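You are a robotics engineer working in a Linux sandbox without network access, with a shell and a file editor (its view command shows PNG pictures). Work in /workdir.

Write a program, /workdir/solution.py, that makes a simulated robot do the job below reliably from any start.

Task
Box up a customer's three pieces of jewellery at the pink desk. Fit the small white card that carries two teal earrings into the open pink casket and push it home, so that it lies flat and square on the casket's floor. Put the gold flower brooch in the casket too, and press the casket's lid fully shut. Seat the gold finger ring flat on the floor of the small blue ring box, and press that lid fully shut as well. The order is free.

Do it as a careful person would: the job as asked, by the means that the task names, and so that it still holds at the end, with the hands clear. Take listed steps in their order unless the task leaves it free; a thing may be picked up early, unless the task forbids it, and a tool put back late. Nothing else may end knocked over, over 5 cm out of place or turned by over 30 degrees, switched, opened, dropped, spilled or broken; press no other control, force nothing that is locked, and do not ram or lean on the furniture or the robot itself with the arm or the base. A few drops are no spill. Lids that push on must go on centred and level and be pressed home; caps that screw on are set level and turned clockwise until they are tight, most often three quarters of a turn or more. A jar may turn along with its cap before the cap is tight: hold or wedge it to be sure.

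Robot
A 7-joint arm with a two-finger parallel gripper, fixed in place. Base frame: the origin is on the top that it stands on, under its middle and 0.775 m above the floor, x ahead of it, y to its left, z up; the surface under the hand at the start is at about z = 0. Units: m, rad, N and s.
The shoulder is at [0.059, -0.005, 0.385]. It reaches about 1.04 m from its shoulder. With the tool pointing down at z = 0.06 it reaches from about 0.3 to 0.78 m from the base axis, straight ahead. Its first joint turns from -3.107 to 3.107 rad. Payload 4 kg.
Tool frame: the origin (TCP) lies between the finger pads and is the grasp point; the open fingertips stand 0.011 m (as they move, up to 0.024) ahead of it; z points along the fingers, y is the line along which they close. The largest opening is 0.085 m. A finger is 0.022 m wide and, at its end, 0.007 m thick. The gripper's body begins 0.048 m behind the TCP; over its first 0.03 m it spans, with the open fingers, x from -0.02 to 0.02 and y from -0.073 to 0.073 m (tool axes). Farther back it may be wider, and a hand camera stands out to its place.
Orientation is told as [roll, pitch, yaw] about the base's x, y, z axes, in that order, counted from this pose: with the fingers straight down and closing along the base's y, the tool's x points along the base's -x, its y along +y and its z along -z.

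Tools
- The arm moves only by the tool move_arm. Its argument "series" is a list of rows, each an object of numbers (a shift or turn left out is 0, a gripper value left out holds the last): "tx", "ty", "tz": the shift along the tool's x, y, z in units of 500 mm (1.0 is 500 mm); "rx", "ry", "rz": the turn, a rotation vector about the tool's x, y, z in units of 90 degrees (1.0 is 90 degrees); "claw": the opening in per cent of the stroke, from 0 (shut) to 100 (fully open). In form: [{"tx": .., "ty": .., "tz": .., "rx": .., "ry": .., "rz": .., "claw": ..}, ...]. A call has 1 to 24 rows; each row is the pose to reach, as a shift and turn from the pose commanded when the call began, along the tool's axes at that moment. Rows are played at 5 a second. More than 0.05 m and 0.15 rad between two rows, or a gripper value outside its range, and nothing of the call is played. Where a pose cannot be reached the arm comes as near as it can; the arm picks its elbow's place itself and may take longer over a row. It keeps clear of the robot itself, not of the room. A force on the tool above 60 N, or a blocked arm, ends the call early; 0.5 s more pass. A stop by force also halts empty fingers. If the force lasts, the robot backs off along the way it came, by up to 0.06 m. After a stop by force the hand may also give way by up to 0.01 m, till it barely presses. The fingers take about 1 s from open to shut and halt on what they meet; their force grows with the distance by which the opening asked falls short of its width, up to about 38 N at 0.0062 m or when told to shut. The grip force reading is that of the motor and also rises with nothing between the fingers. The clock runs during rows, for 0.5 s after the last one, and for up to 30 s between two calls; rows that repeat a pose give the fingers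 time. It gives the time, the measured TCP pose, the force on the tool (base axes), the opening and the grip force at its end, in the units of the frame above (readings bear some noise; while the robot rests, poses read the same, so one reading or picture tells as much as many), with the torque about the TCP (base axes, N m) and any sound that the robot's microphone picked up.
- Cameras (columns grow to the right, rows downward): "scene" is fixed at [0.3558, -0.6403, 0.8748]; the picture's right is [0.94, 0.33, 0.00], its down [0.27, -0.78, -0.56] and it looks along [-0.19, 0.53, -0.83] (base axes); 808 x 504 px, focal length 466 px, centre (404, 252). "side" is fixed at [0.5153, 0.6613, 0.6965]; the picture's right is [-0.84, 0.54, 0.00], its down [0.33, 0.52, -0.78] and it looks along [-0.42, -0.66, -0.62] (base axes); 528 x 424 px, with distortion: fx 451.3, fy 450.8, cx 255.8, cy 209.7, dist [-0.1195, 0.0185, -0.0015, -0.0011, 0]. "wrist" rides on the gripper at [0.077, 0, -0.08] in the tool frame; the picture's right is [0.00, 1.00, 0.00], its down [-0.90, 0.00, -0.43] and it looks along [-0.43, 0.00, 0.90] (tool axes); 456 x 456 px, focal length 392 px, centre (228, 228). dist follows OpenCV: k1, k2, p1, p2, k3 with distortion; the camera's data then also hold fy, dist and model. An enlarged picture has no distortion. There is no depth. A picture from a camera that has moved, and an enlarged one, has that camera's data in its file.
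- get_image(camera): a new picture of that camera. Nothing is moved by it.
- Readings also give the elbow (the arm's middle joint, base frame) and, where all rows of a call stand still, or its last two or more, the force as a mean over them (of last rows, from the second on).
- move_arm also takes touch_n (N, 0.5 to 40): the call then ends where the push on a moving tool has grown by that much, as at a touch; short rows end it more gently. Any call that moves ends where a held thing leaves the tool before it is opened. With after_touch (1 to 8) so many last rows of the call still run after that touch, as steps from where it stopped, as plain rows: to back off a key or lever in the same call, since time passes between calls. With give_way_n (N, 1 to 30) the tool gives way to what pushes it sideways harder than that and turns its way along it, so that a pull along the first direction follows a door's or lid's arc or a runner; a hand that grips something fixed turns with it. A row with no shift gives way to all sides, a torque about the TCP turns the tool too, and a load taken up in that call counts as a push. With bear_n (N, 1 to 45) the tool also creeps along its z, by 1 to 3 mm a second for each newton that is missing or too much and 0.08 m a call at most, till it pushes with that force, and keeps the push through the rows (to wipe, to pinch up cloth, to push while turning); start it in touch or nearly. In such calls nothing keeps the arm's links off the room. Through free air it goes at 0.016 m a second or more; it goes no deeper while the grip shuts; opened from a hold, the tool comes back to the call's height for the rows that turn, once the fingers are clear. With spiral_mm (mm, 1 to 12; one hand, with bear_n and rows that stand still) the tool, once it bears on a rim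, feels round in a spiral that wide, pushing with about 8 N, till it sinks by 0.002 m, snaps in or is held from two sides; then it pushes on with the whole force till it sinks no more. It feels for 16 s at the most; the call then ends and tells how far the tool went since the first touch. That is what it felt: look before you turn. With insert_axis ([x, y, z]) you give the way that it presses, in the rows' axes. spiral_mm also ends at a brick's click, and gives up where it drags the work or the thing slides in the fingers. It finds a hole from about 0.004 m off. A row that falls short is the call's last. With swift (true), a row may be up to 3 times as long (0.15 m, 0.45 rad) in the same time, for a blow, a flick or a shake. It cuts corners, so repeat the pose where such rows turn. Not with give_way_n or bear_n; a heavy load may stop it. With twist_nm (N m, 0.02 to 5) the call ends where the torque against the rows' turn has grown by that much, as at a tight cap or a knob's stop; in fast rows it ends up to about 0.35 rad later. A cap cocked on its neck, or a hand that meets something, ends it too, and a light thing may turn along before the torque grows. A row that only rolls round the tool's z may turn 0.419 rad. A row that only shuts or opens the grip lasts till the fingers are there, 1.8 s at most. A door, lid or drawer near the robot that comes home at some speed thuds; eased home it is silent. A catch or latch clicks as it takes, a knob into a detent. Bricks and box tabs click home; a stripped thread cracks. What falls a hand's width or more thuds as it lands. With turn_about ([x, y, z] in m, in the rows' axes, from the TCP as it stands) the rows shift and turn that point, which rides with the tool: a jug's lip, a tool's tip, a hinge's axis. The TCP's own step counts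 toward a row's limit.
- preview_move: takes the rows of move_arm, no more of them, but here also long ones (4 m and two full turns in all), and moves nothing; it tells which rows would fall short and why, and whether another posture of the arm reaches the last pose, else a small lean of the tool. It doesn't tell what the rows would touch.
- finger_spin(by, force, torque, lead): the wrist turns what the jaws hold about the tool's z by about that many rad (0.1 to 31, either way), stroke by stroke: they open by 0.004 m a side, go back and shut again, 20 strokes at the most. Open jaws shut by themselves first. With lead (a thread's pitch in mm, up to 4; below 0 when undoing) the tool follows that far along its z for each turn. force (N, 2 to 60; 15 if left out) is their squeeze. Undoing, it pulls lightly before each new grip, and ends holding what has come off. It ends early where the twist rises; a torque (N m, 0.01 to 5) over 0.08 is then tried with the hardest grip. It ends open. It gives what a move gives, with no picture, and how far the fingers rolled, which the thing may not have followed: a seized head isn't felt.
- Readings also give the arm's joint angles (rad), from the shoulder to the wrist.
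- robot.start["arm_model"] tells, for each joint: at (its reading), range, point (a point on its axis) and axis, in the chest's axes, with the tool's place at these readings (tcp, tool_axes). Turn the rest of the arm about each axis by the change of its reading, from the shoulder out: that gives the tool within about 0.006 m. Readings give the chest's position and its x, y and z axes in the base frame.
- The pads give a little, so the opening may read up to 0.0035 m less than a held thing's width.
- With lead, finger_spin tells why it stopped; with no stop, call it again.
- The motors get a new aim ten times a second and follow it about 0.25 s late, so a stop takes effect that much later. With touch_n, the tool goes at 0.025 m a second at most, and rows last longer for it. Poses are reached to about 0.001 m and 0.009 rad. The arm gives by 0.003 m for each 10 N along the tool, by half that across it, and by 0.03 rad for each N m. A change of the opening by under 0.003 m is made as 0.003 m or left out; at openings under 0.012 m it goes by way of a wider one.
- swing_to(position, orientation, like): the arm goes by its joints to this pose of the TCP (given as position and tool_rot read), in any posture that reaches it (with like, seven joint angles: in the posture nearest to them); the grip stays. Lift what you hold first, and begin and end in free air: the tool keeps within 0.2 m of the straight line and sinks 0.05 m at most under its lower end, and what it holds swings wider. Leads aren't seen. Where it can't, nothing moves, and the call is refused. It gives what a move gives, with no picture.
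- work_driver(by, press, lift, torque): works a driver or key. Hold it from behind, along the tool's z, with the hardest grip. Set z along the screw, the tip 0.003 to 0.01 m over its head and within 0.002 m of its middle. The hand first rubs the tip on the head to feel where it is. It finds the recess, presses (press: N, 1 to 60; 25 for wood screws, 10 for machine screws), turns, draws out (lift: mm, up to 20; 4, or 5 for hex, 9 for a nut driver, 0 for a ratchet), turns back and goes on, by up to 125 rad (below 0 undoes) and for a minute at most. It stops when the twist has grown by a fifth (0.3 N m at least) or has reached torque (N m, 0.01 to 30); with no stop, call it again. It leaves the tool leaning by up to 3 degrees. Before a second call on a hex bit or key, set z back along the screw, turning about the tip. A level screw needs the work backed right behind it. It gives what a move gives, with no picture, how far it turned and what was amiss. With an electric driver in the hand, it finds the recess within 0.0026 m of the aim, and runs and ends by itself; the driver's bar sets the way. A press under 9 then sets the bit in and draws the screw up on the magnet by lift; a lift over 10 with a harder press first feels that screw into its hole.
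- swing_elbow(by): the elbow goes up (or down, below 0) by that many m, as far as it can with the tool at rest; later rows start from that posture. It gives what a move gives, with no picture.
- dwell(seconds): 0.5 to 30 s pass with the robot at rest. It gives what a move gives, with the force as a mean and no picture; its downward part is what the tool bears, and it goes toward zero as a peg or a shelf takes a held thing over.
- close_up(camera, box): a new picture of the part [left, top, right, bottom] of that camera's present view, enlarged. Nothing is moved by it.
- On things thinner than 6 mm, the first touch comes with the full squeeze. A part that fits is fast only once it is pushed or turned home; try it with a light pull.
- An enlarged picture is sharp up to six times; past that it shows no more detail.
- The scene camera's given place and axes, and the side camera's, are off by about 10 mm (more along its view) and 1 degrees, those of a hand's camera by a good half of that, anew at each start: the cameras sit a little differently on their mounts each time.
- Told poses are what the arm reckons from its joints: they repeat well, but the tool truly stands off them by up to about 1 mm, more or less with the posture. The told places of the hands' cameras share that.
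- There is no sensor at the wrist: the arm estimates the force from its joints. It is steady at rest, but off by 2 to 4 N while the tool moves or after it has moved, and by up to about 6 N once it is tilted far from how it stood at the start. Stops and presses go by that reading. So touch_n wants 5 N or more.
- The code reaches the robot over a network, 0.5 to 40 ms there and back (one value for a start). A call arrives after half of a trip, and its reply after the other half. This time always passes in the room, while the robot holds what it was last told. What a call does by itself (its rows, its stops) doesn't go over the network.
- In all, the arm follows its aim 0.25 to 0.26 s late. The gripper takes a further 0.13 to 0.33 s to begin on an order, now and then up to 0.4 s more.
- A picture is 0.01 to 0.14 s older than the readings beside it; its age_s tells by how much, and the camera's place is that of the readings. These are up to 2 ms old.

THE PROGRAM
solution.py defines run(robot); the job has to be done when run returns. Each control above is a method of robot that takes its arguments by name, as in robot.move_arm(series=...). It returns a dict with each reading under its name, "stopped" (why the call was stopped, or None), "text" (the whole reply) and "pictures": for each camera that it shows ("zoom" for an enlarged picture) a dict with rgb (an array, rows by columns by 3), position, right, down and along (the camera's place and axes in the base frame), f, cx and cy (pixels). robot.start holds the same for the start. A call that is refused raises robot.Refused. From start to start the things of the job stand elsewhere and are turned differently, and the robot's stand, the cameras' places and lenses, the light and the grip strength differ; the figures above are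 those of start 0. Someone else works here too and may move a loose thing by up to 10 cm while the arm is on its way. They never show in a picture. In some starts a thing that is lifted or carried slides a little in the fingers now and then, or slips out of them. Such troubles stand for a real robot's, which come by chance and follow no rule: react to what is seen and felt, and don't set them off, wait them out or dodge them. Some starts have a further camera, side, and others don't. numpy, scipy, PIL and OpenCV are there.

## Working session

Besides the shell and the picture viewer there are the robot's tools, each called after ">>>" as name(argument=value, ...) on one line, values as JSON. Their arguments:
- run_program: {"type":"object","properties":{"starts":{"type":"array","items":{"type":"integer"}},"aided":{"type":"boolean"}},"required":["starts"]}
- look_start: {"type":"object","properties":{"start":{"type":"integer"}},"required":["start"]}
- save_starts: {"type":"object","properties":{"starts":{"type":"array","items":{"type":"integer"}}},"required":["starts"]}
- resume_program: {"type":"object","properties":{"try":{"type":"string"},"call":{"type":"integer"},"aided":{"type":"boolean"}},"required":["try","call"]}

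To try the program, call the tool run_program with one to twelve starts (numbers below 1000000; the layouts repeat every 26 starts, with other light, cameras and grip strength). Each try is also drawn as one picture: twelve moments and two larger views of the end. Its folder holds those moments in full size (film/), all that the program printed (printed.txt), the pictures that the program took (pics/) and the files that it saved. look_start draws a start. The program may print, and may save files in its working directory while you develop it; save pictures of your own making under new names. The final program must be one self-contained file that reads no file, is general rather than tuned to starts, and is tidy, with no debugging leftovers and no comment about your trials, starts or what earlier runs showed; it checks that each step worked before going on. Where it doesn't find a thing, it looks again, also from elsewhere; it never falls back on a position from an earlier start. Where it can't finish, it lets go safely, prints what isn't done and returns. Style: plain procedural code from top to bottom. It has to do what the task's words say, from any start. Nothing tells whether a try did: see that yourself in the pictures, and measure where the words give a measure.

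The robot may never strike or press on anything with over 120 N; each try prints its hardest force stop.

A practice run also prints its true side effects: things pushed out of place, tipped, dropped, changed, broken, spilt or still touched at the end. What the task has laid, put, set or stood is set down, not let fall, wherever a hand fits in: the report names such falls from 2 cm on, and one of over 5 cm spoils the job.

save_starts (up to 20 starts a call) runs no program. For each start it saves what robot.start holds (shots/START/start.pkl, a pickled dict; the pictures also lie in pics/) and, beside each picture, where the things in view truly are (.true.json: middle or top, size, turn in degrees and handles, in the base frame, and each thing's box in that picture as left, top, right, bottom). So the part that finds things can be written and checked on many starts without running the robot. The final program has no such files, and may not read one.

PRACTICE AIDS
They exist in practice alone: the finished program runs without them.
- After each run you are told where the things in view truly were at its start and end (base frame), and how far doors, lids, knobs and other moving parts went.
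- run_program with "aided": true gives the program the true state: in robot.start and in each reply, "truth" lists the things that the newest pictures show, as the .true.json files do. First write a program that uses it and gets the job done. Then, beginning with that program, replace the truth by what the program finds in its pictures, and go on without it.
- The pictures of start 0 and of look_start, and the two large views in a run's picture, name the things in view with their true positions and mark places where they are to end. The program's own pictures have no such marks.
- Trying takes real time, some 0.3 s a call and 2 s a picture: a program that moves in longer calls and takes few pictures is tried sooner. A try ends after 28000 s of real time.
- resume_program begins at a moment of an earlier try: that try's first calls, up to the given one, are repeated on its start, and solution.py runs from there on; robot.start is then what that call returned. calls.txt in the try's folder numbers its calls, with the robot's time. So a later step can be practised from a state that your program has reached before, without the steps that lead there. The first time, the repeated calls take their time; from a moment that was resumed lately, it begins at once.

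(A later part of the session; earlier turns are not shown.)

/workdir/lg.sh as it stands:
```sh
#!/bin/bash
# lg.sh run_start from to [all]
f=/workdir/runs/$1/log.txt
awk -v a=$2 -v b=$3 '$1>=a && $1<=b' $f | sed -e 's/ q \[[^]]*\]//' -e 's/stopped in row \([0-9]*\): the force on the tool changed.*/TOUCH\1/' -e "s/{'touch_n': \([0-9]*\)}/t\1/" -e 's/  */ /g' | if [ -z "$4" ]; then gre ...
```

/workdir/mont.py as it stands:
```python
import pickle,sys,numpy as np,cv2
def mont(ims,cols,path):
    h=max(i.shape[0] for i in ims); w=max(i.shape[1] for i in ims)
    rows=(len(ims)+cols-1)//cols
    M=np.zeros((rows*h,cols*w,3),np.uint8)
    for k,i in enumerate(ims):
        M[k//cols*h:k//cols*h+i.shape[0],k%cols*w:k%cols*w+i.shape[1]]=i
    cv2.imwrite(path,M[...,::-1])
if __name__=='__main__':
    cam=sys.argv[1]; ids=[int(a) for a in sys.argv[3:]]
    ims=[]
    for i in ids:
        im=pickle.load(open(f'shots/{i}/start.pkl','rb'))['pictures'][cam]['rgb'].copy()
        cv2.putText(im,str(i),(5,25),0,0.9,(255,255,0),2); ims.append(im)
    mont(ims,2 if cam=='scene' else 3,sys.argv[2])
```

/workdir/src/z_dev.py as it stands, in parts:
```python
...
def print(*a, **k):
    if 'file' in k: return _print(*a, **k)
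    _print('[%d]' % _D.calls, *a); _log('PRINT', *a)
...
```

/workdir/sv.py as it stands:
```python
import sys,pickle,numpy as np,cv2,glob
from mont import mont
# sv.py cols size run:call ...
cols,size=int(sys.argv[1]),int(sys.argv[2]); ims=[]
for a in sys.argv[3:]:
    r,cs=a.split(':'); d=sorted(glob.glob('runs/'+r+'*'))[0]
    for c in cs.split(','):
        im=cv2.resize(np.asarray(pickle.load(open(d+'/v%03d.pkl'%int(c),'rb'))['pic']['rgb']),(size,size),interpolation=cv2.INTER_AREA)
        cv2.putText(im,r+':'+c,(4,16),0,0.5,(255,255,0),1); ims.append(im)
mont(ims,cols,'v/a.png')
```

```bash
cd /workdir && ./lg.sh 016_start20 0 125 a | cut -c1-170 | awk 'NR>25'
```

```text
 35 44.8 scan ring box score 1.28 [ 0.4054 -0.19 5.4978] err [2.4 1. 0. ] z0.012
 35 44.8 edges ring box crisp 0.98 moved [-0.3 0.1 0. ] err [2.1 1. 0. ] z0.012
 35 44.8 >> find casket
 35 44.8 choose 0.10 own 0.00 crowd [0.] head 255 pitch 15 roll -0 r 0.262 az 7 tw -112
 36 50.6 move 12 [ 0.2998 -0.0475 0.2332] w 0.0703 F [ 0.8 0.3 -2.3] 
 38 50.6 scan casket score 1.46 [ 0.2857 -0.0986 0.7854] err [2.7 0.4 0. ] z0.024
 38 50.6 edges casket crisp 0.80 moved [ 0.6 -1.9 -0.1] err [ 3.3 -1.4 -0.1] z0.024
 38 50.6 >> find ring
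 38 50.6 choose 0.01 own 0.00 crowd [0.] head 240 pitch 15 roll -0 r 0.313 az -17 tw -103
 39 53.6 move 4 [ 0.318 -0.162 0.2322] w 0.0703 F [ 1.8 0.4 -2.7] 
 40 54.7 swin 0 {'by': 0.3} [ 0.3183 -0.1613 0.2323] w 0.0703 F [ 1.1 0.5 -2.1] 
 42 54.7 scan ring score 1.80 [ 0.2917 -0.209 0. ] err [ 3.7 0. 32. ] z0.003
 42 54.7 >> find brooch
 42 54.7 choose 0.07 own 0.00 crowd [0.] head -45 pitch 15 roll -0 r 0.275 az 77 tw -122
 43 58.5 move 14 [0.1805 0.2109 0.2325] w 0.0703 F [-0.7 -0.1 0.6] 
 45 58.5 scan brooch score 0.90 [0.2214 0.1758 0. ] err [ 1.4 3.8 55. ] z0.005
 45 58.5 >> find card
 45 58.5 choose 0.36 own 0.30 crowd [0.] head 260 pitch 25 roll 11 r 0.365 az -50 tw -52
 46 63.8 move 1 [0.1742 0.2171 0.2644] w 0.0703 F [-1. 0.6 -2.1] 
 47 69.2 move 24 [ 0.3987 -0.2786 0.2666] w 0.0703 F [ 1.3 1.5 -3. ] 
 48 70.5 move 4 [ 0.3184 -0.3956 0.2651] w 0.0703 F [ 0.7 1.4 -1.8] 
 49 71.5 move 2 [ 0.3226 -0.42 0.2152] w 0.0703 F [ 0.7 2. -1.2] 
 51 71.5 scan card score 1.08 [ 0.3483 -0.5235 5.6723] err [ 3.3 -0.5 1. ] z0.005
 51 71.5 edges card crisp 0.87 moved [ 0.3 -0.9 -0.7] err [ 3.6 -1.4 0.3] z0.005
 51 71.5 >> pick ring
 51 71.5 choose 2.09 own 2.06 crowd [0. 0.] head -60 pitch 10 roll -0 r 0.262 az -38 tw -22
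 52 72.9 move 1 [ 0.3222 -0.4178 0.2196] w 0.0703 F [ 1.4 1.3 -2.3] 
 53 74.8 move 7 [ 0.2886 -0.1887 0.2209] w 0.0703 F [ 1.1 0.7 -1.7] 
 54 77.1 move 9 [ 0.2859 -0.1992 0.0903] w 0.0703 F [-0.8 0.7 0.3] 
 55 78.4 move 1 [ 0.2862 -0.1994 0.0903] w 0.0364 F [-0.4 0.6 -0.1] 
 56 78.4 scan ring score 1.82 [ 0.2893 -0.2082 0. ] err [ 1.3 0.8 32. ] z0.003
 57 79.2 move 1 [ 0.2843 -0.1982 0.0902] w 0.0364 F [ 0.5 0.7 -0.1] 
 58 82.1 move 12 t8 [ 0.2885 -0.2081 0.0328] w 0.0364 F [ 0.3 2.2 -0.5] 
 59 85.1 move 13 t6 [ 0.2898 -0.208 0.0248] w 0.0364 F [0.1 1.6 0.3] TOUCH12
 60 85.8 move 1 [ 0.2893 -0.2091 0.0268] w 0.0364 F [ 0.2 1.6 -0.7] 
 61 87.1 move 1 [ 0.2889 -0.2088 0.0266] w 0.0241 F [ 0.4 1. -0.6] 
 62 89.1 move 7 [ 0.2836 -0.1977 0.0911] w 0.0241 F [ 0.4 1.7 -2.2] 
 62 89.1 >> place ring
 62 89.1 choose 4.93 own 0.60 crowd [0. 0. 0.72] head -45 pitch 10 roll -0 r 0.343 az -26 tw -19
 63 90.0 move 2 [ 0.2851 -0.1961 0.1205] w 0.0241 F [-0.9 0.3 -3.5] 
 64 91.5 move 5 [ 0.3992 -0.1838 0.121 ] w 0.0241 F [-0.4 1. -0.6] 
 65 92.5 move 2 [ 0.4012 -0.187 0.1039] w 0.0241 F [ 0.6 -0.4 -0.4] 
 66 92.5 edges ring box crisp 0.98 moved [ 1.9 -2.7 -0.1] err [ 3.9 -1.7 -0.1] z0.012
 67 93.3 move 1 [ 0.4041 -0.1891 0.1038] w 0.0241 F [ 0.2 0.2 -0.1] 
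 68 94.0 move 1 [ 0.4064 -0.1925 0.1031] w 0.0241 F [-0.2 -0.1 0.1] 
 69 97.5 move 15 t7 [ 0.4072 -0.1925 0.0446] w 0.0241 F [-0.9 0.2 -0.4] 
 70 100.1 move 12 t6 [ 0.4067 -0.193 0.0393] w 0.0241 F [ 0.4 -0.4 1.9] TOUCH11
 71 101.3 dwel 0 {'seconds': 0.6} [ 0.4067 -0.193 0.0394] w 0.0241 F [ 0.4 -0.4 1.8] 
 72 103.0 move 13 t8 [ 0.4069 -0.1929 0.0393] w 0.0241 F [0.1 0.1 1.5] TOUCH6
 73 104.1 dwel 0 {'seconds': 0.6} [ 0.4068 -0.193 0.0393] w 0.0241 F [0.3 0. 1.4] 
 74 105.7 move 1 [ 0.4067 -0.193 0.0393] w 0.028 F [ 0.2 -0.5 0.3] 
 75 108.0 move 9 [ 0.407 -0.193 0.1038] w 0.028 F [ 0.7 1. -1.6] 
 75 108.0 >> lies_well ring
 76 108.0 scan ring score 0.24 [ 0.4189 -0.2116 0. ] err [ 11.9 -18.6 18. ] z0.079
 76 108.0 scan ring score 0.23 [ 0.4173 -0.208 0. ] err [ 10.3 -15. 18. ] z0.079
 77 108.0 >> find ring
 77 108.0 choose 0.00 own 0.00 crowd [0.] head -45 pitch 15 roll -0 r 0.271 az -21 tw -24
 78 109.5 move 4 [ 0.3932 -0.179 0.2165] w 0.028 F [-0.2 0.1 -1.4] 
 79 110.4 move 2 [ 0.3677 -0.1544 0.2448] w 0.028 F [ 1. 0.2 -2.6] 
 81 110.4 scan ring score 0.07 [ 0.3865 -0.2128 0. ] err [ 17.5 -56.8 17. ] z0.221
 81 110.4 scan ring score 0.06 [ 0.3945 -0.2028 0. ] err [ 25.5 -46.8 17. ] z0.221
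 81 110.4 choose 0.18 own 0.12 crowd [0.] head -75 pitch 25 roll -0 r 0.261 az 12 tw -87
 82 112.5 move 6 [ 0.3488 -0.0712 0.2198] w 0.028 F [-1. -0.5 -3.1] 
 83 113.6 swin 0 {'by': 0.3} [ 0.349 -0.0712 0.22 ] w 0.028 F [-0.6 -0.6 -3.6] 
 85 113.6 scan ring score 0.12 [ 0.3527 -0.147 0. ] err [ 2.7 -69. 48. ] z0.197
 85 113.6 choose 0.09 own 0.00 crowd [0.] head 255 pitch 15 roll -0 r 0.248 az 17 tw -122
 86 115.5 move 5 [ 0.2766 -0.0039 0.2569] w 0.028 F [ 0.4 -1.1 -2.5] 
 87 116.2 move 1 [ 0.2761 -0.0045 0.2576] w 0.028 F [ 1.6 -0.3 -2.7] 
 89 116.2 scan ring score 0.17 [ 0.2739 -0.0464 0. ] err [ -1.1 -39.4 77. ] z0.234
 89 116.2 choose 0.19 own 0.16 crowd [0.] head 270 pitch 25 roll -0 r 0.333 az 28 tw -118
 90 117.7 move 3 [0.3533 0.0261 0.2196] w 0.028 F [-0.5 1.5 -2.1] 
 92 117.7 scan ring score 0.11 [ 0.3333 -0.0715 0. ] err [-19.7 -90.5 63. ] z0.196
 92 117.7 choose 0.01 own 0.00 crowd [0.] head 255 pitch 15 roll -0 r 0.438 az 3 tw -108
 93 119.3 move 5 [ 0.4763 -0.0573 0.233 ] w 0.028 F [-0.3 0.2 -2.1] 
 95 119.3 scan ring score 0.26 [ 0.4732 -0.1176 0. ] err [ -2.8 -57.6 78. ] z0.209
 95 119.3 choose 0.13 own 0.12 crowd [0.] head 240 pitch 5 roll -0 r 0.259 az -19 tw -101
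 96 121.2 move 6 [ 0.292 -0.1049 0.2626] w 0.028 F [ 1. 2.2 -1.7] 
 97 122.0 move 1 [ 0.2932 -0.1053 0.2633] w 0.028 F [ 0. 1.7 -1.6] 
 99 122.0 scan ring score 0.13 [ 0.2663 -0.1316 0. ] err [-27.7 -27.6 92. ] z0.239
 99 122.0 choose 0.19 own 0.19 crowd [0.] head -78 pitch 15 roll -12 r 0.434 az 26 tw -102
100 125.0 move 8 [0.41 0.094 0.229] w 0.028 F [-0.4 1.2 -3.2] 
102 125.0 scan ring score 0.10 [0.3948 0.0512 0. ] err [-11.2 -39.8 50. ] z0.205
102 125.0 choose 0.12 own 0.00 crowd [0.] head 45 pitch 15 roll -0 r 0.362 az 10 tw 35
103 126.9 move 2 [0.4152 0.1052 0.2645] w 0.028 F [-0.4 0.2 -1.7] 
104 131.2 move 19 [0.4659 0.1172 0.2646] w 0.028 F [0.6 0.9 0.8] 
105 131.9 move 1 [0.4723 0.1218 0.2334] w 0.028 F [-0.4 1.3 -0.4] 
107 131.9 scan ring score 0.17 [0.512 0.1782 0. ] err [ 41. 55.2 -73. ] z0.209
107 131.9 choose 0.02 own 0.00 crowd [0.] head 75 pitch 15 roll -0 r 0.262 az 15 tw 60
108 132.9 move 1 [0.4695 0.1184 0.2495] w 0.028 F [ 0.2 1.3 -1.2] 
109 134.4 move 5 [0.3325 0.1407 0.2503] w 0.028 F [ 0.5 0.3 -0.3] 
110 135.1 move 1 [0.3338 0.1447 0.2335] w 0.028 F [-0.2 1.3 0.7] 
112 135.1 scan ring score 0.13 [0.362 0.1868 0. ] err [ 30. 40.8 -103. ] z0.209
112 135.1 choose 0.22 own 0.17 crowd [0.] head 105 pitch 5 roll -0 r 0.260 az -6 tw 111
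113 136.8 move 5 [ 0.3111 -0.0049 0.2388] w 0.028 F [-0.4 3.1 -1.6] 
114 137.5 move 1 [ 0.312 -0.0033 0.2385] w 0.028 F [-0.3 1.8 -1.1] 
116 137.5 scan ring score 0.06 [0.3172 0.0272 0. ] err [ 6.2 34.2 -132. ] z0.214
116 137.5 choose 0.62 own 0.62 crowd [0.] head 93 pitch 15 roll 12 r 0.468 az -22 tw 113
117 139.3 move 5 [ 0.4299 -0.0963 0.2279] w 0.028 F [-1.2 1.5 0.5] 
119 139.3 scan ring score 0.25 [ 0.3996 -0.0412 0. ] err [ -24.4 54.8 -121. ] z0.204
119 139.3 choose 0.40 own 0.39 crowd [0.] head 105 pitch 5 roll -0 r 0.361 az 2 tw 103
120 140.9 move 4 [0.4138 0.0397 0.2392] w 0.028 F [ 0.6 -0.2 -1.7] 
121 141.6 move 1 [0.4131 0.0388 0.2389] w 0.028 F [-0.5 -0.2 -1.1] 
123 141.6 scan ring score 0.55 [0.4103 0.0471 0. ] err [ -2.7 12.1 -132. ] z0.215
123 141.6 choose 0.71 own 0.62 crowd [0.] head -0 pitch -5 roll -0 r 0.411 az 7 tw -7
124 145.5 move 16 [0.4413 0.0467 0.2373] w 0.028 F [-1. 1.3 -0.6] 
```

View /workdir/runs/016_start20/film.png

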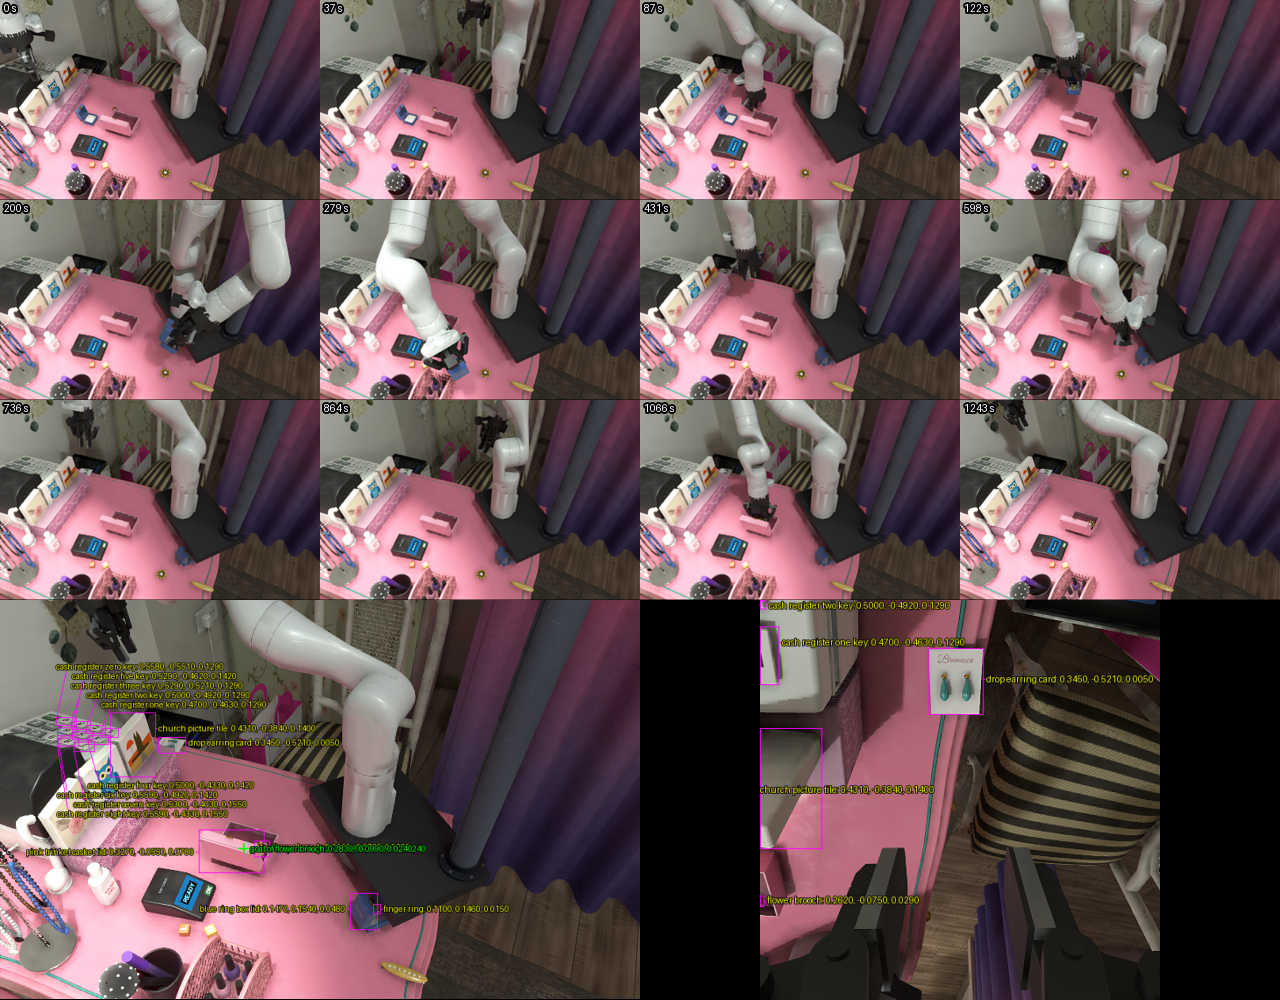

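```bash
cd /workdir && for d in runs/01[1356]_*; do awk -v d=$d '/>> place ring/{f=1} f&&/ w 0/{for(i=1;i<=NF;i++) if($i=="w") w=$(i+1); if(w!=p){s=s" "w; p=w}} f&&/edges ring box/{e=$0; sub(/.*err/,"",e)} f&&/choose/{c=$0; sub(/.*head/,"head",c)} f&&/lies_well ring/{print d, s, e, c; exit}' $d/log.txt; done; python3 sv.py 3 420 016_start20:56,66,76,77,80,84
```

```text
runs/011_start1  0.0207 0.0245  [-0.3  0.3  0.3] z0.012 head -90 pitch 5 roll -0 r 0.402 az -77 tw -13
runs/011_start2  0.0213 0.0  [-5.1  2.9 -0.1] z0.012 head -45 pitch 15 roll -0 r 0.263 az -21 tw -24
runs/011_start25  0.0237 0.0275 0.028  [-0.4  1.1  0.1] z0.012 head -45 pitch -10 roll -0 r 0.410 az -30 tw -15
runs/011_start5  0.0236 0.0212 0.0252  [ 0.1 -0.8  0.1] z0.012 head -45 pitch -5 roll -0 r 0.387 az -29 tw -16
runs/013_start0  0.02 0.024 0.036 0.0369 0.036 0.02 0.0236 0.0356 0.024 0.0276  [ 0.5  0.2 -0.5] z0.012 head -47 pitch 25 roll -0 r 0.273 az -21 tw -26
runs/013_start3  0.0239 0.0277  [ 0.9 -1.9  0.1] z0.012 head -45 pitch 10 roll -0 r 0.341 az -27 tw -18
runs/013_start4  0.0212 0.0252  [ 0.1  3.4 -0.1] z0.012 head 270 pitch 30 roll -0 r 0.278 az -71 tw -19
runs/013_start6  0.0208 0.0248  [ 0.2 -1.9  0.1] z0.012 head -90 pitch 10 roll -0 r 0.377 az -76 tw -14
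runs/013_start7  0.0235 0.0231 0.0273  [ 0.4 -1.8 -0.1] z0.012 head 270 pitch 5 roll -0 r 0.406 az -77 tw -13
runs/013_start8  0.0239 0.0 0.0359 0.0365 0.0359 0.0355 0.0359 0.0239 0.0  [-1.  -8.6 -1.3] z0.012 head 33 pitch 15 roll 12 r 0.467 az -53 tw 85
runs/015_start0  0.0212 0.0248  [ 2.4 -1.8 -0.3] z0.012 head -45 pitch 10 roll -0 r 0.341 az -27 tw -19
runs/015_start11  0.0211 0.0248  [ 1.5 -1.9  0.1] z0.012 head -45 pitch 10 roll -0 r 0.340 az -27 tw -18
runs/015_start12  0.0212 0.0248  [ 1.  -0.2 -0. ] z0.012 head -45 pitch 10 roll -0 r 0.343 az -26 tw -19
runs/015_start13  0.0213 0.0207 0.0252  [ 1.8 -0.4 -0. ] z0.012 head -45 pitch 10 roll -0 r 0.344 az -27 tw -19
runs/015_start15  0.0235 0.0271  [-0.2 -0.2 -0.1] z0.012 head 270 pitch 5 roll -0 r 0.402 az -77 tw -13
runs/015_start16  0.0211 0.0248  [-1.4  1.4 -0.1] z0.012 head -46 pitch 25 roll -2 r 0.274 az -19 tw -27
runs/015_start8  0.0359 0.0239 0.0213 0.0253  [ 2.  -0.5 -0.1] z0.012 head -45 pitch 10 roll -0 r 0.340 az -26 tw -19
runs/015_start9  0.0212 0.0252  [-0.1 -1.9  0.3] z0.012 head -45 pitch 10 roll -0 r 0.341 az -27 tw -18
runs/016_start17  0.0208 0.0248  [0.6 1.1 0.1] z0.012 head -45 pitch 20 roll -0 r 0.292 az -23 tw -21
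runs/016_start18  0.0232 0.0213 0.0251  [ 1.1 -1.8 -0.3] z0.012 head -45 pitch 10 roll -0 r 0.340 az -27 tw -19
runs/016_start20  0.0241 0.028  [ 3.9 -1.7 -0.1] z0.012 head -45 pitch 10 roll -0 r 0.343 az -26 tw -19
runs/016_start21  0.0231 0.0268  [ 1.2 -0.   0.1] z0.012 head -45 pitch 10 roll -0 r 0.339 az -27 tw -18
runs/016_start22  0.0208 0.0252  [-0.1 -0.7 -0.2] z0.012 head 270 pitch 10 roll -0 r 0.378 az -76 tw -14
runs/016_start23  0.0238 0.0  [2.9 2.1 0.1] z0.012 head 45 pitch 15 roll -0 r 0.313 az 83 tw -38
runs/016_start24  0.0207 0.0  [ 1.6 -1.8 -0.2] z0.012 head -45 pitch 15 roll -0 r 0.253 az -20 tw -25
runs/016_start9  0.0212 0.0248  [-1.3 -0.7  0.2] z0.012 head -45 pitch 20 roll -0 r 0.292 az -24 tw -21
```

View /workdir/v/a.png

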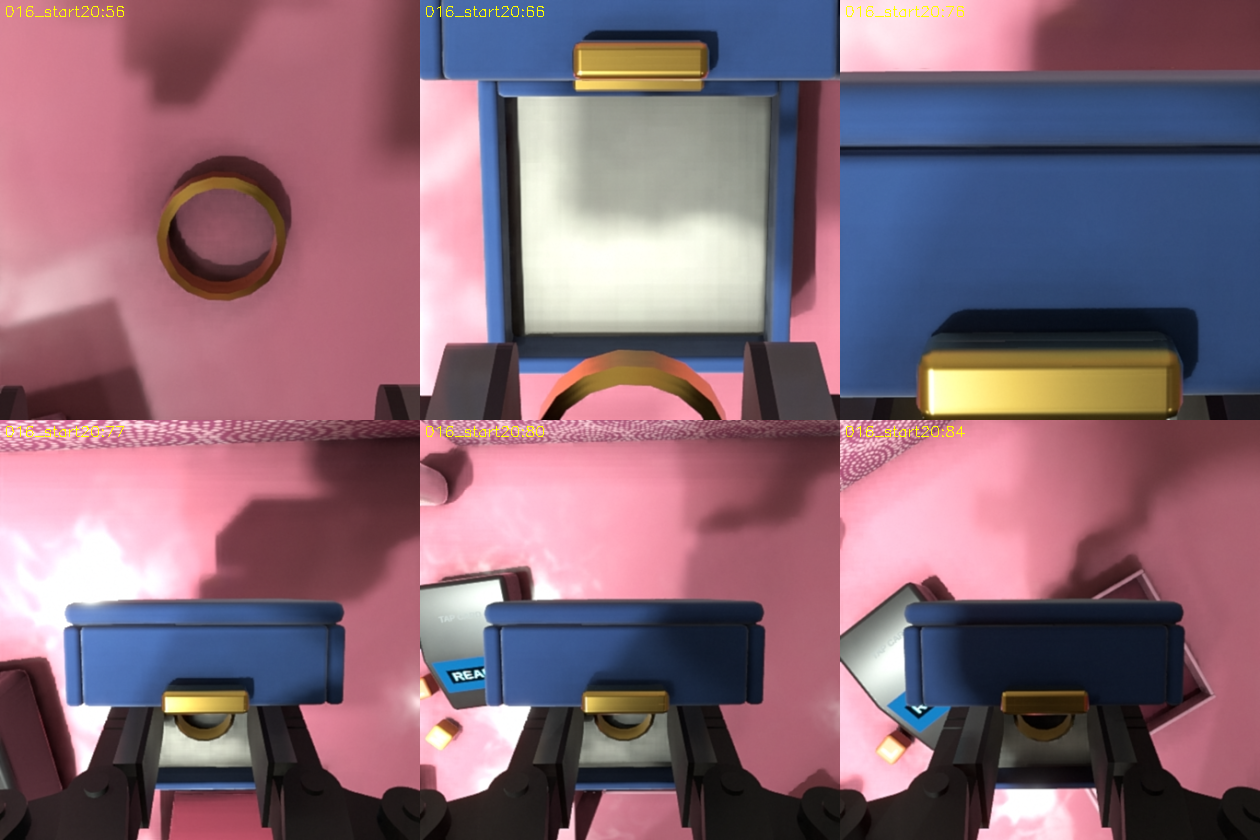

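```bash
cd /workdir && cat > solution.py <<'E'
def run(robot):
    print(robot.start['gripper_width'])
    for w in (25.8, 0, 26.3, 0, 25.2, 0, 26.8):
        r = robot.move_arm(series=[{'claw': 100 * w / 85}])
        print(w, r['gripper_width'], r['grasp_force'], r['text'][:100].replace('\n', ' '))
    r = robot.move_arm(series=[{'tz': -0.02}, {'tz': -0.04}])
E
./lg.sh 016_start22 125 295 | cut -c1-170; echo; ./lg.sh 016_start22 143 152 a | cut -c1-170
```

```text
127 195.2 >> lies_well brooch
128 195.2 scan brooch score 1.03 [ 0.1305 -0.2744 0. ] err [ -1.5 -1.4 -167. ] z0.029
129 195.2 edges casket crisp 0.68 moved [-0.1 -0.3 -0. ] err [-0.3 -0.7 -0.2] z0.024
129 195.2 >> nudge_brooch
129 195.2 >> shove casket
129 195.2 choose 0.02 own 0.00 crowd [0. 0. 0. 0.] head 180 pitch 0 roll -0 r 0.273 az -75 tw -105
134 200.1 scan brooch score 1.00 [ 0.1305 -0.2744 0. ] err [ -1.5 -1.4 -167. ] z0.029
135 200.1 edges casket crisp 0.71 moved [ 0.2 -0.1 0.2] err [-0.1 -0.8 -0. ] z0.024
140 211.0 >> lies_well brooch
141 211.0 scan brooch score 0.97 [ 0.1346 -0.2346 0. ] err [ 0.6 0.4 -157. ] z0.029
142 211.0 edges casket crisp 0.67 moved [-0.1 0.5 -0.2] err [-0.2 -0.3 -0.3] z0.024
142 211.0 >> pick card
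142 211.0 choose 0.63 own 0.58 crowd [0. 0.] head 184 pitch -15 roll -2 r 0.252 az -124 tw -53
144 213.9 swin 0 {'by': 0.3} [ 0.1305 -0.2675 0.2192] w 0.0 F [1. 0.7 2. ] 
148 219.6 scan card score 1.05 [ 0.0044 -0.1902 0.0873] err [-0.6 -1.2 2. ] z0.005
148 219.6 edges card crisp 0.94 moved [ 0.7 0.7 -2. ] err [ 0.1 -0.5 -0. ] z0.005
151 224.7 PRINT pack: the fingers met something over the card
151 224.7 >> back_off
153 228.7 >> find casket
153 228.7 choose 0.05 own 0.00 crowd [0.] head 210 pitch 15 roll -0 r 0.275 az -48 tw -102
158 233.7 scan casket score 1.10 [ 0.1368 -0.2883 1.5708] err [ 6.8 -18.3 90. ] z0.024
158 233.7 edges casket crisp 0.49 moved [-1.6 -0.3 0. ] err [ 5.2 -18.6 90. ] z0.024
158 233.7 choose 0.43 own 0.41 crowd [0.] head 209 pitch 5 roll -12 r 0.385 az -66 tw -85
161 236.7 scan casket score 1.20 [ 0.1741 -0.2681 3.2289] err [ 44.1 1.9 -175. ] z0.024
161 236.7 edges casket crisp 0.45 moved [ 0.1 -2.1 -4.8] err [ 44.2 -0.3 -179.8] z0.024
161 236.7 choose 0.17 own 0.15 crowd [0.] head 225 pitch 25 roll -0 r 0.296 az -22 tw -113
165 240.1 scan casket score 0.87 [ 0.1316 -0.2695 0. ] err [1.6 0.5 0. ] z0.024
165 240.1 edges casket crisp 0.80 moved [-1.6 -0.2 -0.1] err [-0. 0.3 -0.1] z0.024
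165 240.1 >> pick card
165 240.1 choose 1.67 own 1.34 crowd [0. 0.] head 4 pitch 15 roll 2 r 0.251 az -124 tw 127
169 248.9 scan card score 1.09 [ 0.0031 -0.1905 0. ] err [-1.9 -1.5 -3. ] z0.005
169 248.9 edges card crisp 0.97 moved [1.3 0.6 2.8] err [-0.6 -0.9 -0.2] z0.005
172 254.0 PRINT pack: the fingers met something over the card
172 254.0 >> back_off
174 257.8 >> find casket
174 257.8 choose 0.14 own 0.12 crowd [0.] head 30 pitch 5 roll -0 r 0.291 az -83 tw 113
179 261.7 scan casket score 0.92 [ 0.13 -0.2707 0. ] err [-0. -0.7 0. ] z0.024
179 261.7 edges casket crisp 0.84 moved [ 0.1 -0.3 -0.1] err [ 0.1 -0.9 -0.1] z0.024
179 261.7 >> pick card
179 261.7 choose 2.28 own 1.63 crowd [0. 0.04] head 183 pitch -35 roll -0 r 0.317 az -141 tw -36
183 272.0 scan card score 0.88 [ 0.0044 -0.1909 0. ] err [-0.6 -1.9 -3. ] z0.005
183 272.0 edges card crisp 0.80 moved [1. 1. 3.] err [ 0.4 -0.8 0. ] z0.005
187 276.8 PRINT pack: the fingers met something over the card
187 276.8 >> back_off
189 280.6 >> find casket
189 280.6 choose 0.06 own 0.00 crowd [0.] head 210 pitch 15 roll -0 r 0.276 az -48 tw -102
193 285.1 scan casket score 1.10 [ 0.1371 -0.2879 1.5708] err [ 7.1 -17.9 90. ] z0.024
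193 285.1 edges casket crisp 0.49 moved [-1.6 -0.6 -0.1] err [ 5.5 -18.5 89.9] z0.024
193 285.1 choose 0.43 own 0.42 crowd [0.] head 209 pitch 5 roll -12 r 0.385 az -66 tw -85
196 286.9 scan casket score 1.11 [ 0.1741 -0.2681 3.2289] err [ 44.1 1.9 -175. ] z0.024
196 286.9 edges casket crisp 0.45 moved [ 1. -2. -4.5] err [ 45.1 -0.2 -179.5] z0.024
196 286.9 choose 0.17 own 0.15 crowd [0.] head 225 pitch 25 roll -0 r 0.296 az -22 tw -113
199 288.8 scan casket score 0.88 [ 0.1316 -0.2695 0. ] err [1.6 0.5 0. ] z0.024
199 288.8 edges casket crisp 0.79 moved [-1.7 -0.2 -0.2] err [-0. 0.3 -0.2] z0.024
199 288.8 >> pick card
199 288.8 choose 3.07 own 1.73 crowd [0. 0.] head 184 pitch -15 roll -2 r 0.251 az -124 tw -53
202 294.2 scan card score 1.05 [ 0.0044 -0.1898 0.0873] err [-0.6 -0.8 2. ] z0.005
202 294.2 edges card crisp 0.94 moved [ 0.8 -0. -2.1] err [ 0.2 -0.9 -0.1] z0.005
205 299.0 PRINT pack: the fingers met something over the card
205 299.0 >> back_off
207 303.2 >> find casket
207 303.2 choose 0.05 own 0.00 crowd [0.] head 210 pitch 15 roll -0 r 0.275 az -48 tw -102
212 307.3 scan casket score 1.10 [ 0.137 -0.2887 1.5708] err [ 7. -18.7 90. ] z0.024
212 307.3 edges casket crisp 0.49 moved [-1.9 0.4 0.2] err [ 5.1 -18.3 90.2] z0.024
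212 307.3 choose 0.42 own 0.41 crowd [0.] head 209 pitch 5 roll -12 r 0.385 az -66 tw -85
215 309.0 scan casket score 1.12 [ 0.1741 -0.2681 3.2289] err [ 44.1 1.9 -175. ] z0.024
215 309.0 edges casket crisp 0.45 moved [ 0.8 -1.7 -4.6] err [ 44.9 0.1 -179.6] z0.024
215 309.0 choose 0.17 own 0.15 crowd [0.] head 225 pitch 25 roll -0 r 0.296 az -22 tw -113
218 311.0 scan casket score 0.88 [ 0.1316 -0.2695 0. ] err [1.6 0.5 0. ] z0.024
218 311.0 edges casket crisp 0.79 moved [-1.7 -0.3 -0.2] err [-0.1 0.2 -0.2] z0.024
218 311.0 >> pick card
218 311.0 choose 3.29 own 2.30 crowd [0. 0.04] head 3 pitch 35 roll -0 r 0.316 az -141 tw 144
222 321.1 scan card score 1.09 [ 0.0032 -0.1899 0. ] err [-1.8 -0.9 -3. ] z0.005
222 321.1 edges card crisp 0.97 moved [ 0.9 -0.1 2.9] err [-0.9 -1. -0.1] z0.005
226 325.6 PRINT pack: the fingers met something over the card
226 325.6 >> back_off
228 329.7 >> find casket
228 329.7 choose 0.16 own 0.12 crowd [0.] head 30 pitch 5 roll -0 r 0.292 az -83 tw 113
232 333.1 scan casket score 0.92 [ 0.1299 -0.2708 0. ] err [-0.1 -0.8 0. ] z0.024
232 333.1 edges casket crisp 0.84 moved [-0.4 -1.3 -0.2] err [-0.5 -2.1 -0.2] z0.024
232 333.1 >> pick card
232 333.1 choose 3.74 own 2.31 crowd [0. 0.] head 4 pitch 15 roll 2 r 0.252 az -124 tw 127
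235 337.5 scan card score 1.09 [ 0.0031 -0.19 0.0873] err [-1.9 -1. 2. ] z0.005
235 337.5 edges card crisp 0.97 moved [ 1.4 -0.1 -2.2] err [-0.5 -1.1 -0.2] z0.005
238 342.6 PRINT pack: the fingers met something over the card
238 342.6 >> back_off
240 346.6 >> find casket
240 346.6 choose 0.14 own 0.12 crowd [0.] head 30 pitch 5 roll -0 r 0.294 az -83 tw 113
244 349.6 scan casket score 0.90 [ 0.1305 -0.2711 0. ] err [ 0.5 -1.1 0. ] z0.024
244 349.6 edges casket crisp 0.85 moved [ 0.1 0. -0.2] err [ 0.6 -1.1 -0.2] z0.024
244 349.6 >> pick card
244 349.6 choose 4.71 own 2.81 crowd [0. 0.03] head 183 pitch -35 roll -0 r 0.317 az -141 tw -36
248 360.0 scan card score 0.90 [ 0.0035 -0.1911 0. ] err [-1.5 -2.1 -3. ] z0.005
248 360.0 edges card crisp 0.80 moved [1.2 1.2 3. ] err [-0.3 -0.9 -0. ] z0.005
252 364.6 PRINT pack: the fingers met something over the card
252 364.6 >> back_off
254 368.6 >> find casket
254 368.6 choose 0.06 own 0.00 crowd [0.] head 210 pitch 15 roll -0 r 0.276 az -48 tw -102
258 373.1 scan casket score 1.08 [ 0.1366 -0.2881 1.5708] err [ 6.6 -18.1 90. ] z0.024
258 373.1 edges casket crisp 0.49 moved [-1.2 -0.1 -0. ] err [ 5.4 -18.2 90. ] z0.024
258 373.1 choose 0.44 own 0.42 crowd [0.] head 209 pitch 5 roll -12 r 0.385 az -66 tw -85
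261 375.7 scan casket score 1.13 [ 0.1741 -0.2681 3.2289] err [ 44.1 1.9 -175. ] z0.024
261 375.7 edges casket crisp 0.45 moved [ 0.8 -2. -4.4] err [ 44.9 -0.1 -179.4] z0.024
261 375.7 choose 0.17 own 0.15 crowd [0.] head 225 pitch 25 roll -0 r 0.296 az -22 tw -113
265 379.1 scan casket score 0.88 [ 0.1316 -0.2695 0.0873] err [1.6 0.5 5. ] z0.024
265 379.1 edges casket crisp 0.81 moved [-1.8 -0.5 -5.1] err [-0.2 0.1 -0.1] z0.024
265 379.1 >> pick card
265 379.1 choose 4.98 own 3.10 crowd [0. 0.] head 184 pitch -10 roll -5 r 0.249 az -117 tw -59
268 384.6 scan card score 1.07 [ 0.0047 -0.1899 0.0873] err [-0.3 -0.9 2. ] z0.005
268 384.6 edges card crisp 0.93 moved [ 0.5 0.3 -2.3] err [ 0.3 -0.6 -0.3] z0.005
274 396.1 >> place card
274 396.1 choose 1.85 own 0.00 crowd [0. 0. 0.] head 181 pitch -10 roll -0 r 0.290 az -88 tw -91
277 398.7 edges card crisp 0.77 moved [ 0.9 -0.3 4.2] err [ 0.4 -0.3 4.2] z0.094
278 398.7 edges casket crisp 0.74 moved [ 0. -0.6 0.1] err [-0.2 -0.5 -0.1] z0.024
288 416.1 >> lies_well card
289 416.1 scan card score 1.06 [ 0.1291 -0.2832 0. ] err [-0.9 -1.2 3. ] z0.029
289 416.1 edges card crisp 0.95 moved [ 0.6 1. -3.6] err [-0.3 -0.1 -0.6] z0.029
290 416.1 edges casket crisp 0.63 moved [-0.1 0.1 -0. ] err [-0.3 -0.4 -0.1] z0.024
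290 416.1 PRINT pack: the card does not lie well in the casket
290 416.1 >> back_off
292 420.3 >> withdraw
294 423.0 swin 0 {'by': 0.3} [ 0.1084 -0.2801 0.2203] w 0.034 F [2.1 2.7 1. ] 
295 423.9 PRINT Not done: the card is not packed; the casket is not shut.
295 423.9 real 488s

143 212.5 move 3 [ 0.1306 -0.2672 0.2191] w 0.0 F [1.1 0.3 1.7] 
144 213.9 swin 0 {'by': 0.3} [ 0.1305 -0.2675 0.2192] w 0.0 F [1. 0.7 2. ] 
145 215.8 move 7 [-0.0526 -0.2023 0.2203] w 0.0 F [ 1.2 -0.3 1.6] 
146 218.1 move 9 [-0.0187 -0.195 0.0917] w 0.0 F [3.3 0.2 1. ] 
147 219.6 move 1 [-0.0189 -0.1953 0.0921] w 0.0444 F [1.6 1.3 2.7] 
148 219.6 scan card score 1.05 [ 0.0044 -0.1902 0.0873] err [-0.6 -1.2 2. ] z0.005
148 219.6 edges card crisp 0.94 moved [ 0.7 0.7 -2. ] err [ 0.1 -0.5 -0. ] z0.005
149 220.5 move 1 [-0.0176 -0.1944 0.0911] w 0.0444 F [1.1 2.5 1.5] 
150 223.4 move 12 t8 [-0.005 -0.1919 0.0371] w 0.0444 F [ 1.5 1.4 -0.1] 
151 224.7 move 16 t6 [-0.0048 -0.1919 0.0373] w 0.0444 F [ 1.5 1.4 -0.1] 
151 224.7 PRINT pack: the fingers met something over the card
151 224.7 >> back_off
152 226.2 move 5 t15 [-0.0053 -0.1919 0.0575] w 0.0448 F [2.5 1.2 2.3] 
```

>>> resume_program(try="016_start20", call=73)

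```text
start 20: the program ran to its end; ended at 114 s after 8 calls; force stops 0; side effects: none; picture: runs/017_start20/film.png
truly, at the start (base frame, m): drop earring card middle [0.345, -0.523, 0.005], turned -126.0 degrees; pink trinket casket top [0.283, -0.099, 0.024], turned -45.0 degrees; flower brooch middle [0.22, 0.172, 0.005], turned -145.0 degrees; pink trinket casket lid middle [0.327, -0.055, 0.078], turned to 100.0 degrees (shut 0.0, open 100.0); finger ring middle [0.288, -0.209, 0.003], turned -122.0 degrees; blue ring box top [0.403, -0.191, 0.012], turned -135.0 degrees; blue ring box lid middle [0.431, -0.219, 0.043], turned to 100.0 degrees (shut 0.0, open 100.0); rose picture tile middle [0.586, -0.229, 0.14], turned -127.0 degrees; owl picture tile middle [0.509, -0.306, 0.14], turned -138.0 degrees; wire bead necklace middle [0.667, -0.097, 0.163], turned -115.0 degrees; hand gel cap middle [0.569, -0.11, 0.097], turned -135.0 degrees; wire bead necklace middle [0.676, -0.077, 0.172], turned -115.0 degrees; wire bead necklace middle [0.643, -0.03, 0.163], turned 155.0 degrees; cash register seven key middle [0.53, -0.403, 0.155], slid to -0.0 (shut 0.0, open 0.003); lace box lid middle [0.492, -0.306, 0.082], turned -133.0 degrees; wire bead necklace middle [0.7, -0.026, 0.181], turned 65.0 degrees
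truly, at the end (base frame, m): drop earring card middle [0.345, -0.523, 0.005], turned -126.0 degrees; pink trinket casket top [0.283, -0.099, 0.024], turned -45.0 degrees; flower brooch middle [0.22, 0.172, 0.005], turned -145.0 degrees; pink trinket casket lid middle [0.327, -0.055, 0.078], turned to 100.0 degrees (shut 0.0, open 100.0); finger ring middle [0.407, -0.193, 0.015], turned -107.0 degrees; blue ring box top [0.404, -0.191, 0.012], turned -135.0 degrees; blue ring box lid middle [0.432, -0.219, 0.043], turned to 100.0 degrees (shut 0.0, open 100.0); ring box middle [0.404, -0.191, 0.01], turned -135.0 degrees; lace box lid middle [0.492, -0.306, 0.082], turned -133.0 degrees; lace-covered box middle [0.492, -0.306, 0.041], turned -133.0 degrees; card terminal middle [0.442, -0.046, 0.021], turned -127.0 degrees; trinket casket middle [0.283, -0.099, 0.02], turned -45.0 degrees; card terminal ok key middle [0.389, -0.031, 0.02], slid to -0.0 (shut 0.0, open 0.003); owl picture tile middle [0.509, -0.306, 0.14], turned -138.0 degrees; hand gel bottle middle [0.569, -0.11, 0.05], turned -135.0 degrees; hand gel cap middle [0.569, -0.11, 0.097], turned -135.0 degrees
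truly, parts that move: pink trinket casket lid turns from 0 (shut) to 100 (open) degrees: 100 at the start, 100 to 100 on the way, 100 at the end; blue ring box lid turns from 0 (shut) to 100 (open) degrees: 100 at the start, 100 to 100 on the way, 100 at the end; cash register seven key slides from 0 (shut) to 3 (open) mm: -0 at the start, -0 to -0 on the way, -0 at the end; card terminal ok key slides from 0 (shut) to 3 (open) mm: -0 at the start, -0 to -0 on the way, -0 at the end; cash register four key slides from 0 (shut) to 3 (open) mm: -0 at the start, -0 to -0 on the way, -0 at the end; cash register eight key slides from 0 (shut) to 3 (open) mm: -0 at the start, -0 to -0 on the way, -0 at the end; cash register one key slides from 0 (shut) to 3 (open) mm: -0 at the start, -0 to -0 on the way, -0 at the end; cash register two key slides from 0 (shut) to 3 (open) mm: -0 at the start, -0 to -0 on the way, -0 at the end
0.0241
25.8 0.0241 1.3 time: 105.3 position: [0.4069, -0.1928, 0.0391] tool_rot: [0.002, 0.176, 2.353] ft_force: [0.2, -0.3
0 0.0241 30.7 time: 106.6 position: [0.4069, -0.1928, 0.0391] tool_rot: [0.002, 0.176, 2.353] ft_force: [0.2, -0.4
26.3 0.0269 0.1 time: 107.8 position: [0.4069, -0.1928, 0.0391] tool_rot: [0.002, 0.176, 2.353] ft_force: [0.2, -0.5
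0 0.0241 30.4 time: 109.0 position: [0.4069, -0.1928, 0.0391] tool_rot: [0.002, 0.176, 2.353] ft_force: [0.2, -0.4
25.2 0.0255 0.4 time: 110.6 position: [0.407, -0.1928, 0.0391] tool_rot: [0.002, 0.176, 2.353] ft_force: [0.3, -0.4,
0 0.0241 30.9 time: 111.8 position: [0.407, -0.1928, 0.0391] tool_rot: [0.002, 0.176, 2.353] ft_force: [0.1, -0.3,
26.8 0.0269 0.1 time: 112.7 position: [0.407, -0.1928, 0.0391] tool_rot: [0.001, 0.176, 2.36] ft_force: [0.3, -0.3,
```

```bash
cd /workdir && for r in "149 151" "170 172" "184 187" "269 274"; do set -- $r; awk -v a=$1 -v b=$2 '$1>=a && $1<=b' runs/016_start22/log.txt | sed 's/  */ /g' | cut -c1-200; echo; done; sed -n 150,152p runs/016_start22/calls.txt | cut -c1-400; cat > solution.py <<'E'
def run(robot):
    rows = [{'tz': 0.002 * k} for k in range(1, 10)]
    print(robot.preview_move(series=rows)['text'][:700])
    r = robot.move_arm(series=rows, touch_n=6)
    print(r['text'][:900])
    r = robot.move_arm(series=rows[:5], touch_n=6)
    print(r['text'][:900])
    print(robot.start['arm_model'] if 'arm_model' in robot.start else '')
E
```

```text
149 220.5 move 1 [-0.0176 -0.1944 0.0911] w 0.0444 F [1.1 2.5 1.5] q [-2.09 0.71 0.16 2.47 -1. 0.32 0.14] 
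150 223.4 move 12 {'touch_n': 8} [-0.005 -0.1919 0.0371] w 0.0444 F [ 1.5 1.4 -0.1] q [-2.49 0.99 -0.41 2.47 -1.18 -0.19 0.29] 
151 224.7 move 16 {'touch_n': 6} [-0.0048 -0.1919 0.0373] w 0.0444 F [ 1.5 1.4 -0.1] q [-2.49 0.99 -0.41 2.48 -1.18 -0.19 0.29] 
151 224.7 PRINT pack: the fingers met something over the card
151 224.7 >> back_off

170 249.7 move 1 [-0.0193 -0.1944 0.0915] w 0.0448 F [0.2 0.9 0.5] q [-2.37 0.72 -0.2 2.46 -0.25 0.18 2.5 ] 
171 252.6 move 12 {'touch_n': 8} [-0.0043 -0.1916 0.0353] w 0.0444 F [-0.1 -0.3 0.6] q [-2.35 0.95 -0.23 2.47 -0.23 -0.07 2.48] 
172 254.0 move 14 {'touch_n': 6} [-0.0044 -0.1916 0.0355] w 0.0444 F [-0.1 -0.3 0.6] q [-2.35 0.95 -0.23 2.47 -0.23 -0.07 2.48] 
172 254.0 PRINT pack: the fingers met something over the card
172 254.0 >> back_off

184 272.9 move 1 [-0.0451 -0.1921 0.0804] w 0.0444 F [0.7 0.1 0.8] q [-2.21 0.94 0.43 2.2 -0.87 0.88 0.32] 
185 274.8 move 12 {'touch_n': 8} [-0.0305 -0.1916 0.0589] w 0.0444 F [1. 0.8 2. ] q [-2.22 0.99 0.38 2.23 -0.95 0.81 0.38] 
186 276.1 move 24 {'touch_n': 6} [-0.0295 -0.192 0.058 ] w 0.0444 F [0.4 1.7 2.1] q [-2.22 0.99 0.38 2.23 -0.95 0.81 0.39] 
187 276.8 move 20 {'touch_n': 6} [-0.0296 -0.1921 0.058 ] w 0.0444 F [0.4 1.7 2. ] q [-2.22 0.99 0.38 2.23 -0.95 0.81 0.39] 
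187 276.8 PRINT pack: the fingers met something over the card
187 276.8 >> back_off

269 385.4 move 1 [-0.0117 -0.1987 0.0931] w 0.0448 F [0.2 0.3 2.4] q [-1.94 0.68 0.17 2.48 -0.94 0.26 -0.06] 
270 389.1 move 12 {'touch_n': 8} [-0.0031 -0.191 0.0351] w 0.0448 F [1.7 1.2 2.4] q [-2.32 0.96 -0.34 2.49 -1. -0.21 -0.01] 
271 391.9 move 13 {'touch_n': 6} [-0.0019 -0.1923 0.027 ] w 0.0448 F [0.5 0.1 1.7] q [-2.33 1. -0.37 2.49 -0.98 -0.25 -0.03] stopped in row 12: the force on the tool changed by as much as was ask 
272 392.7 move 1 [-0.0017 -0.1918 0.0292] w 0.0448 F [0.6 1.7 1.3] q [-2.32 0.99 -0.35 2.48 -1. -0.23 -0.03] 
273 394.2 move 1 [-0.0008 -0.1904 0.0293] w 0.03 F [1.8 1.5 0.8] q [-2.32 0.99 -0.36 2.49 -1. -0.24 -0.03] 
274 396.1 move 7 [-0.0126 -0.1982 0.0931] w 0.03 F [0.2 2.3 0.7] q [-1.95 0.69 0.18 2.48 -0.94 0.26 -0.05] 
274 396.1 >> place card
274 396.1 choose 1.85 own 0.00 crowd [0. 0. 0.] head 181 pitch -10 roll -0 r 0.290 az -88 tw -91

150 223.4 s move_arm
151 224.7 s move_arm
152 226.2 s move_arm
```

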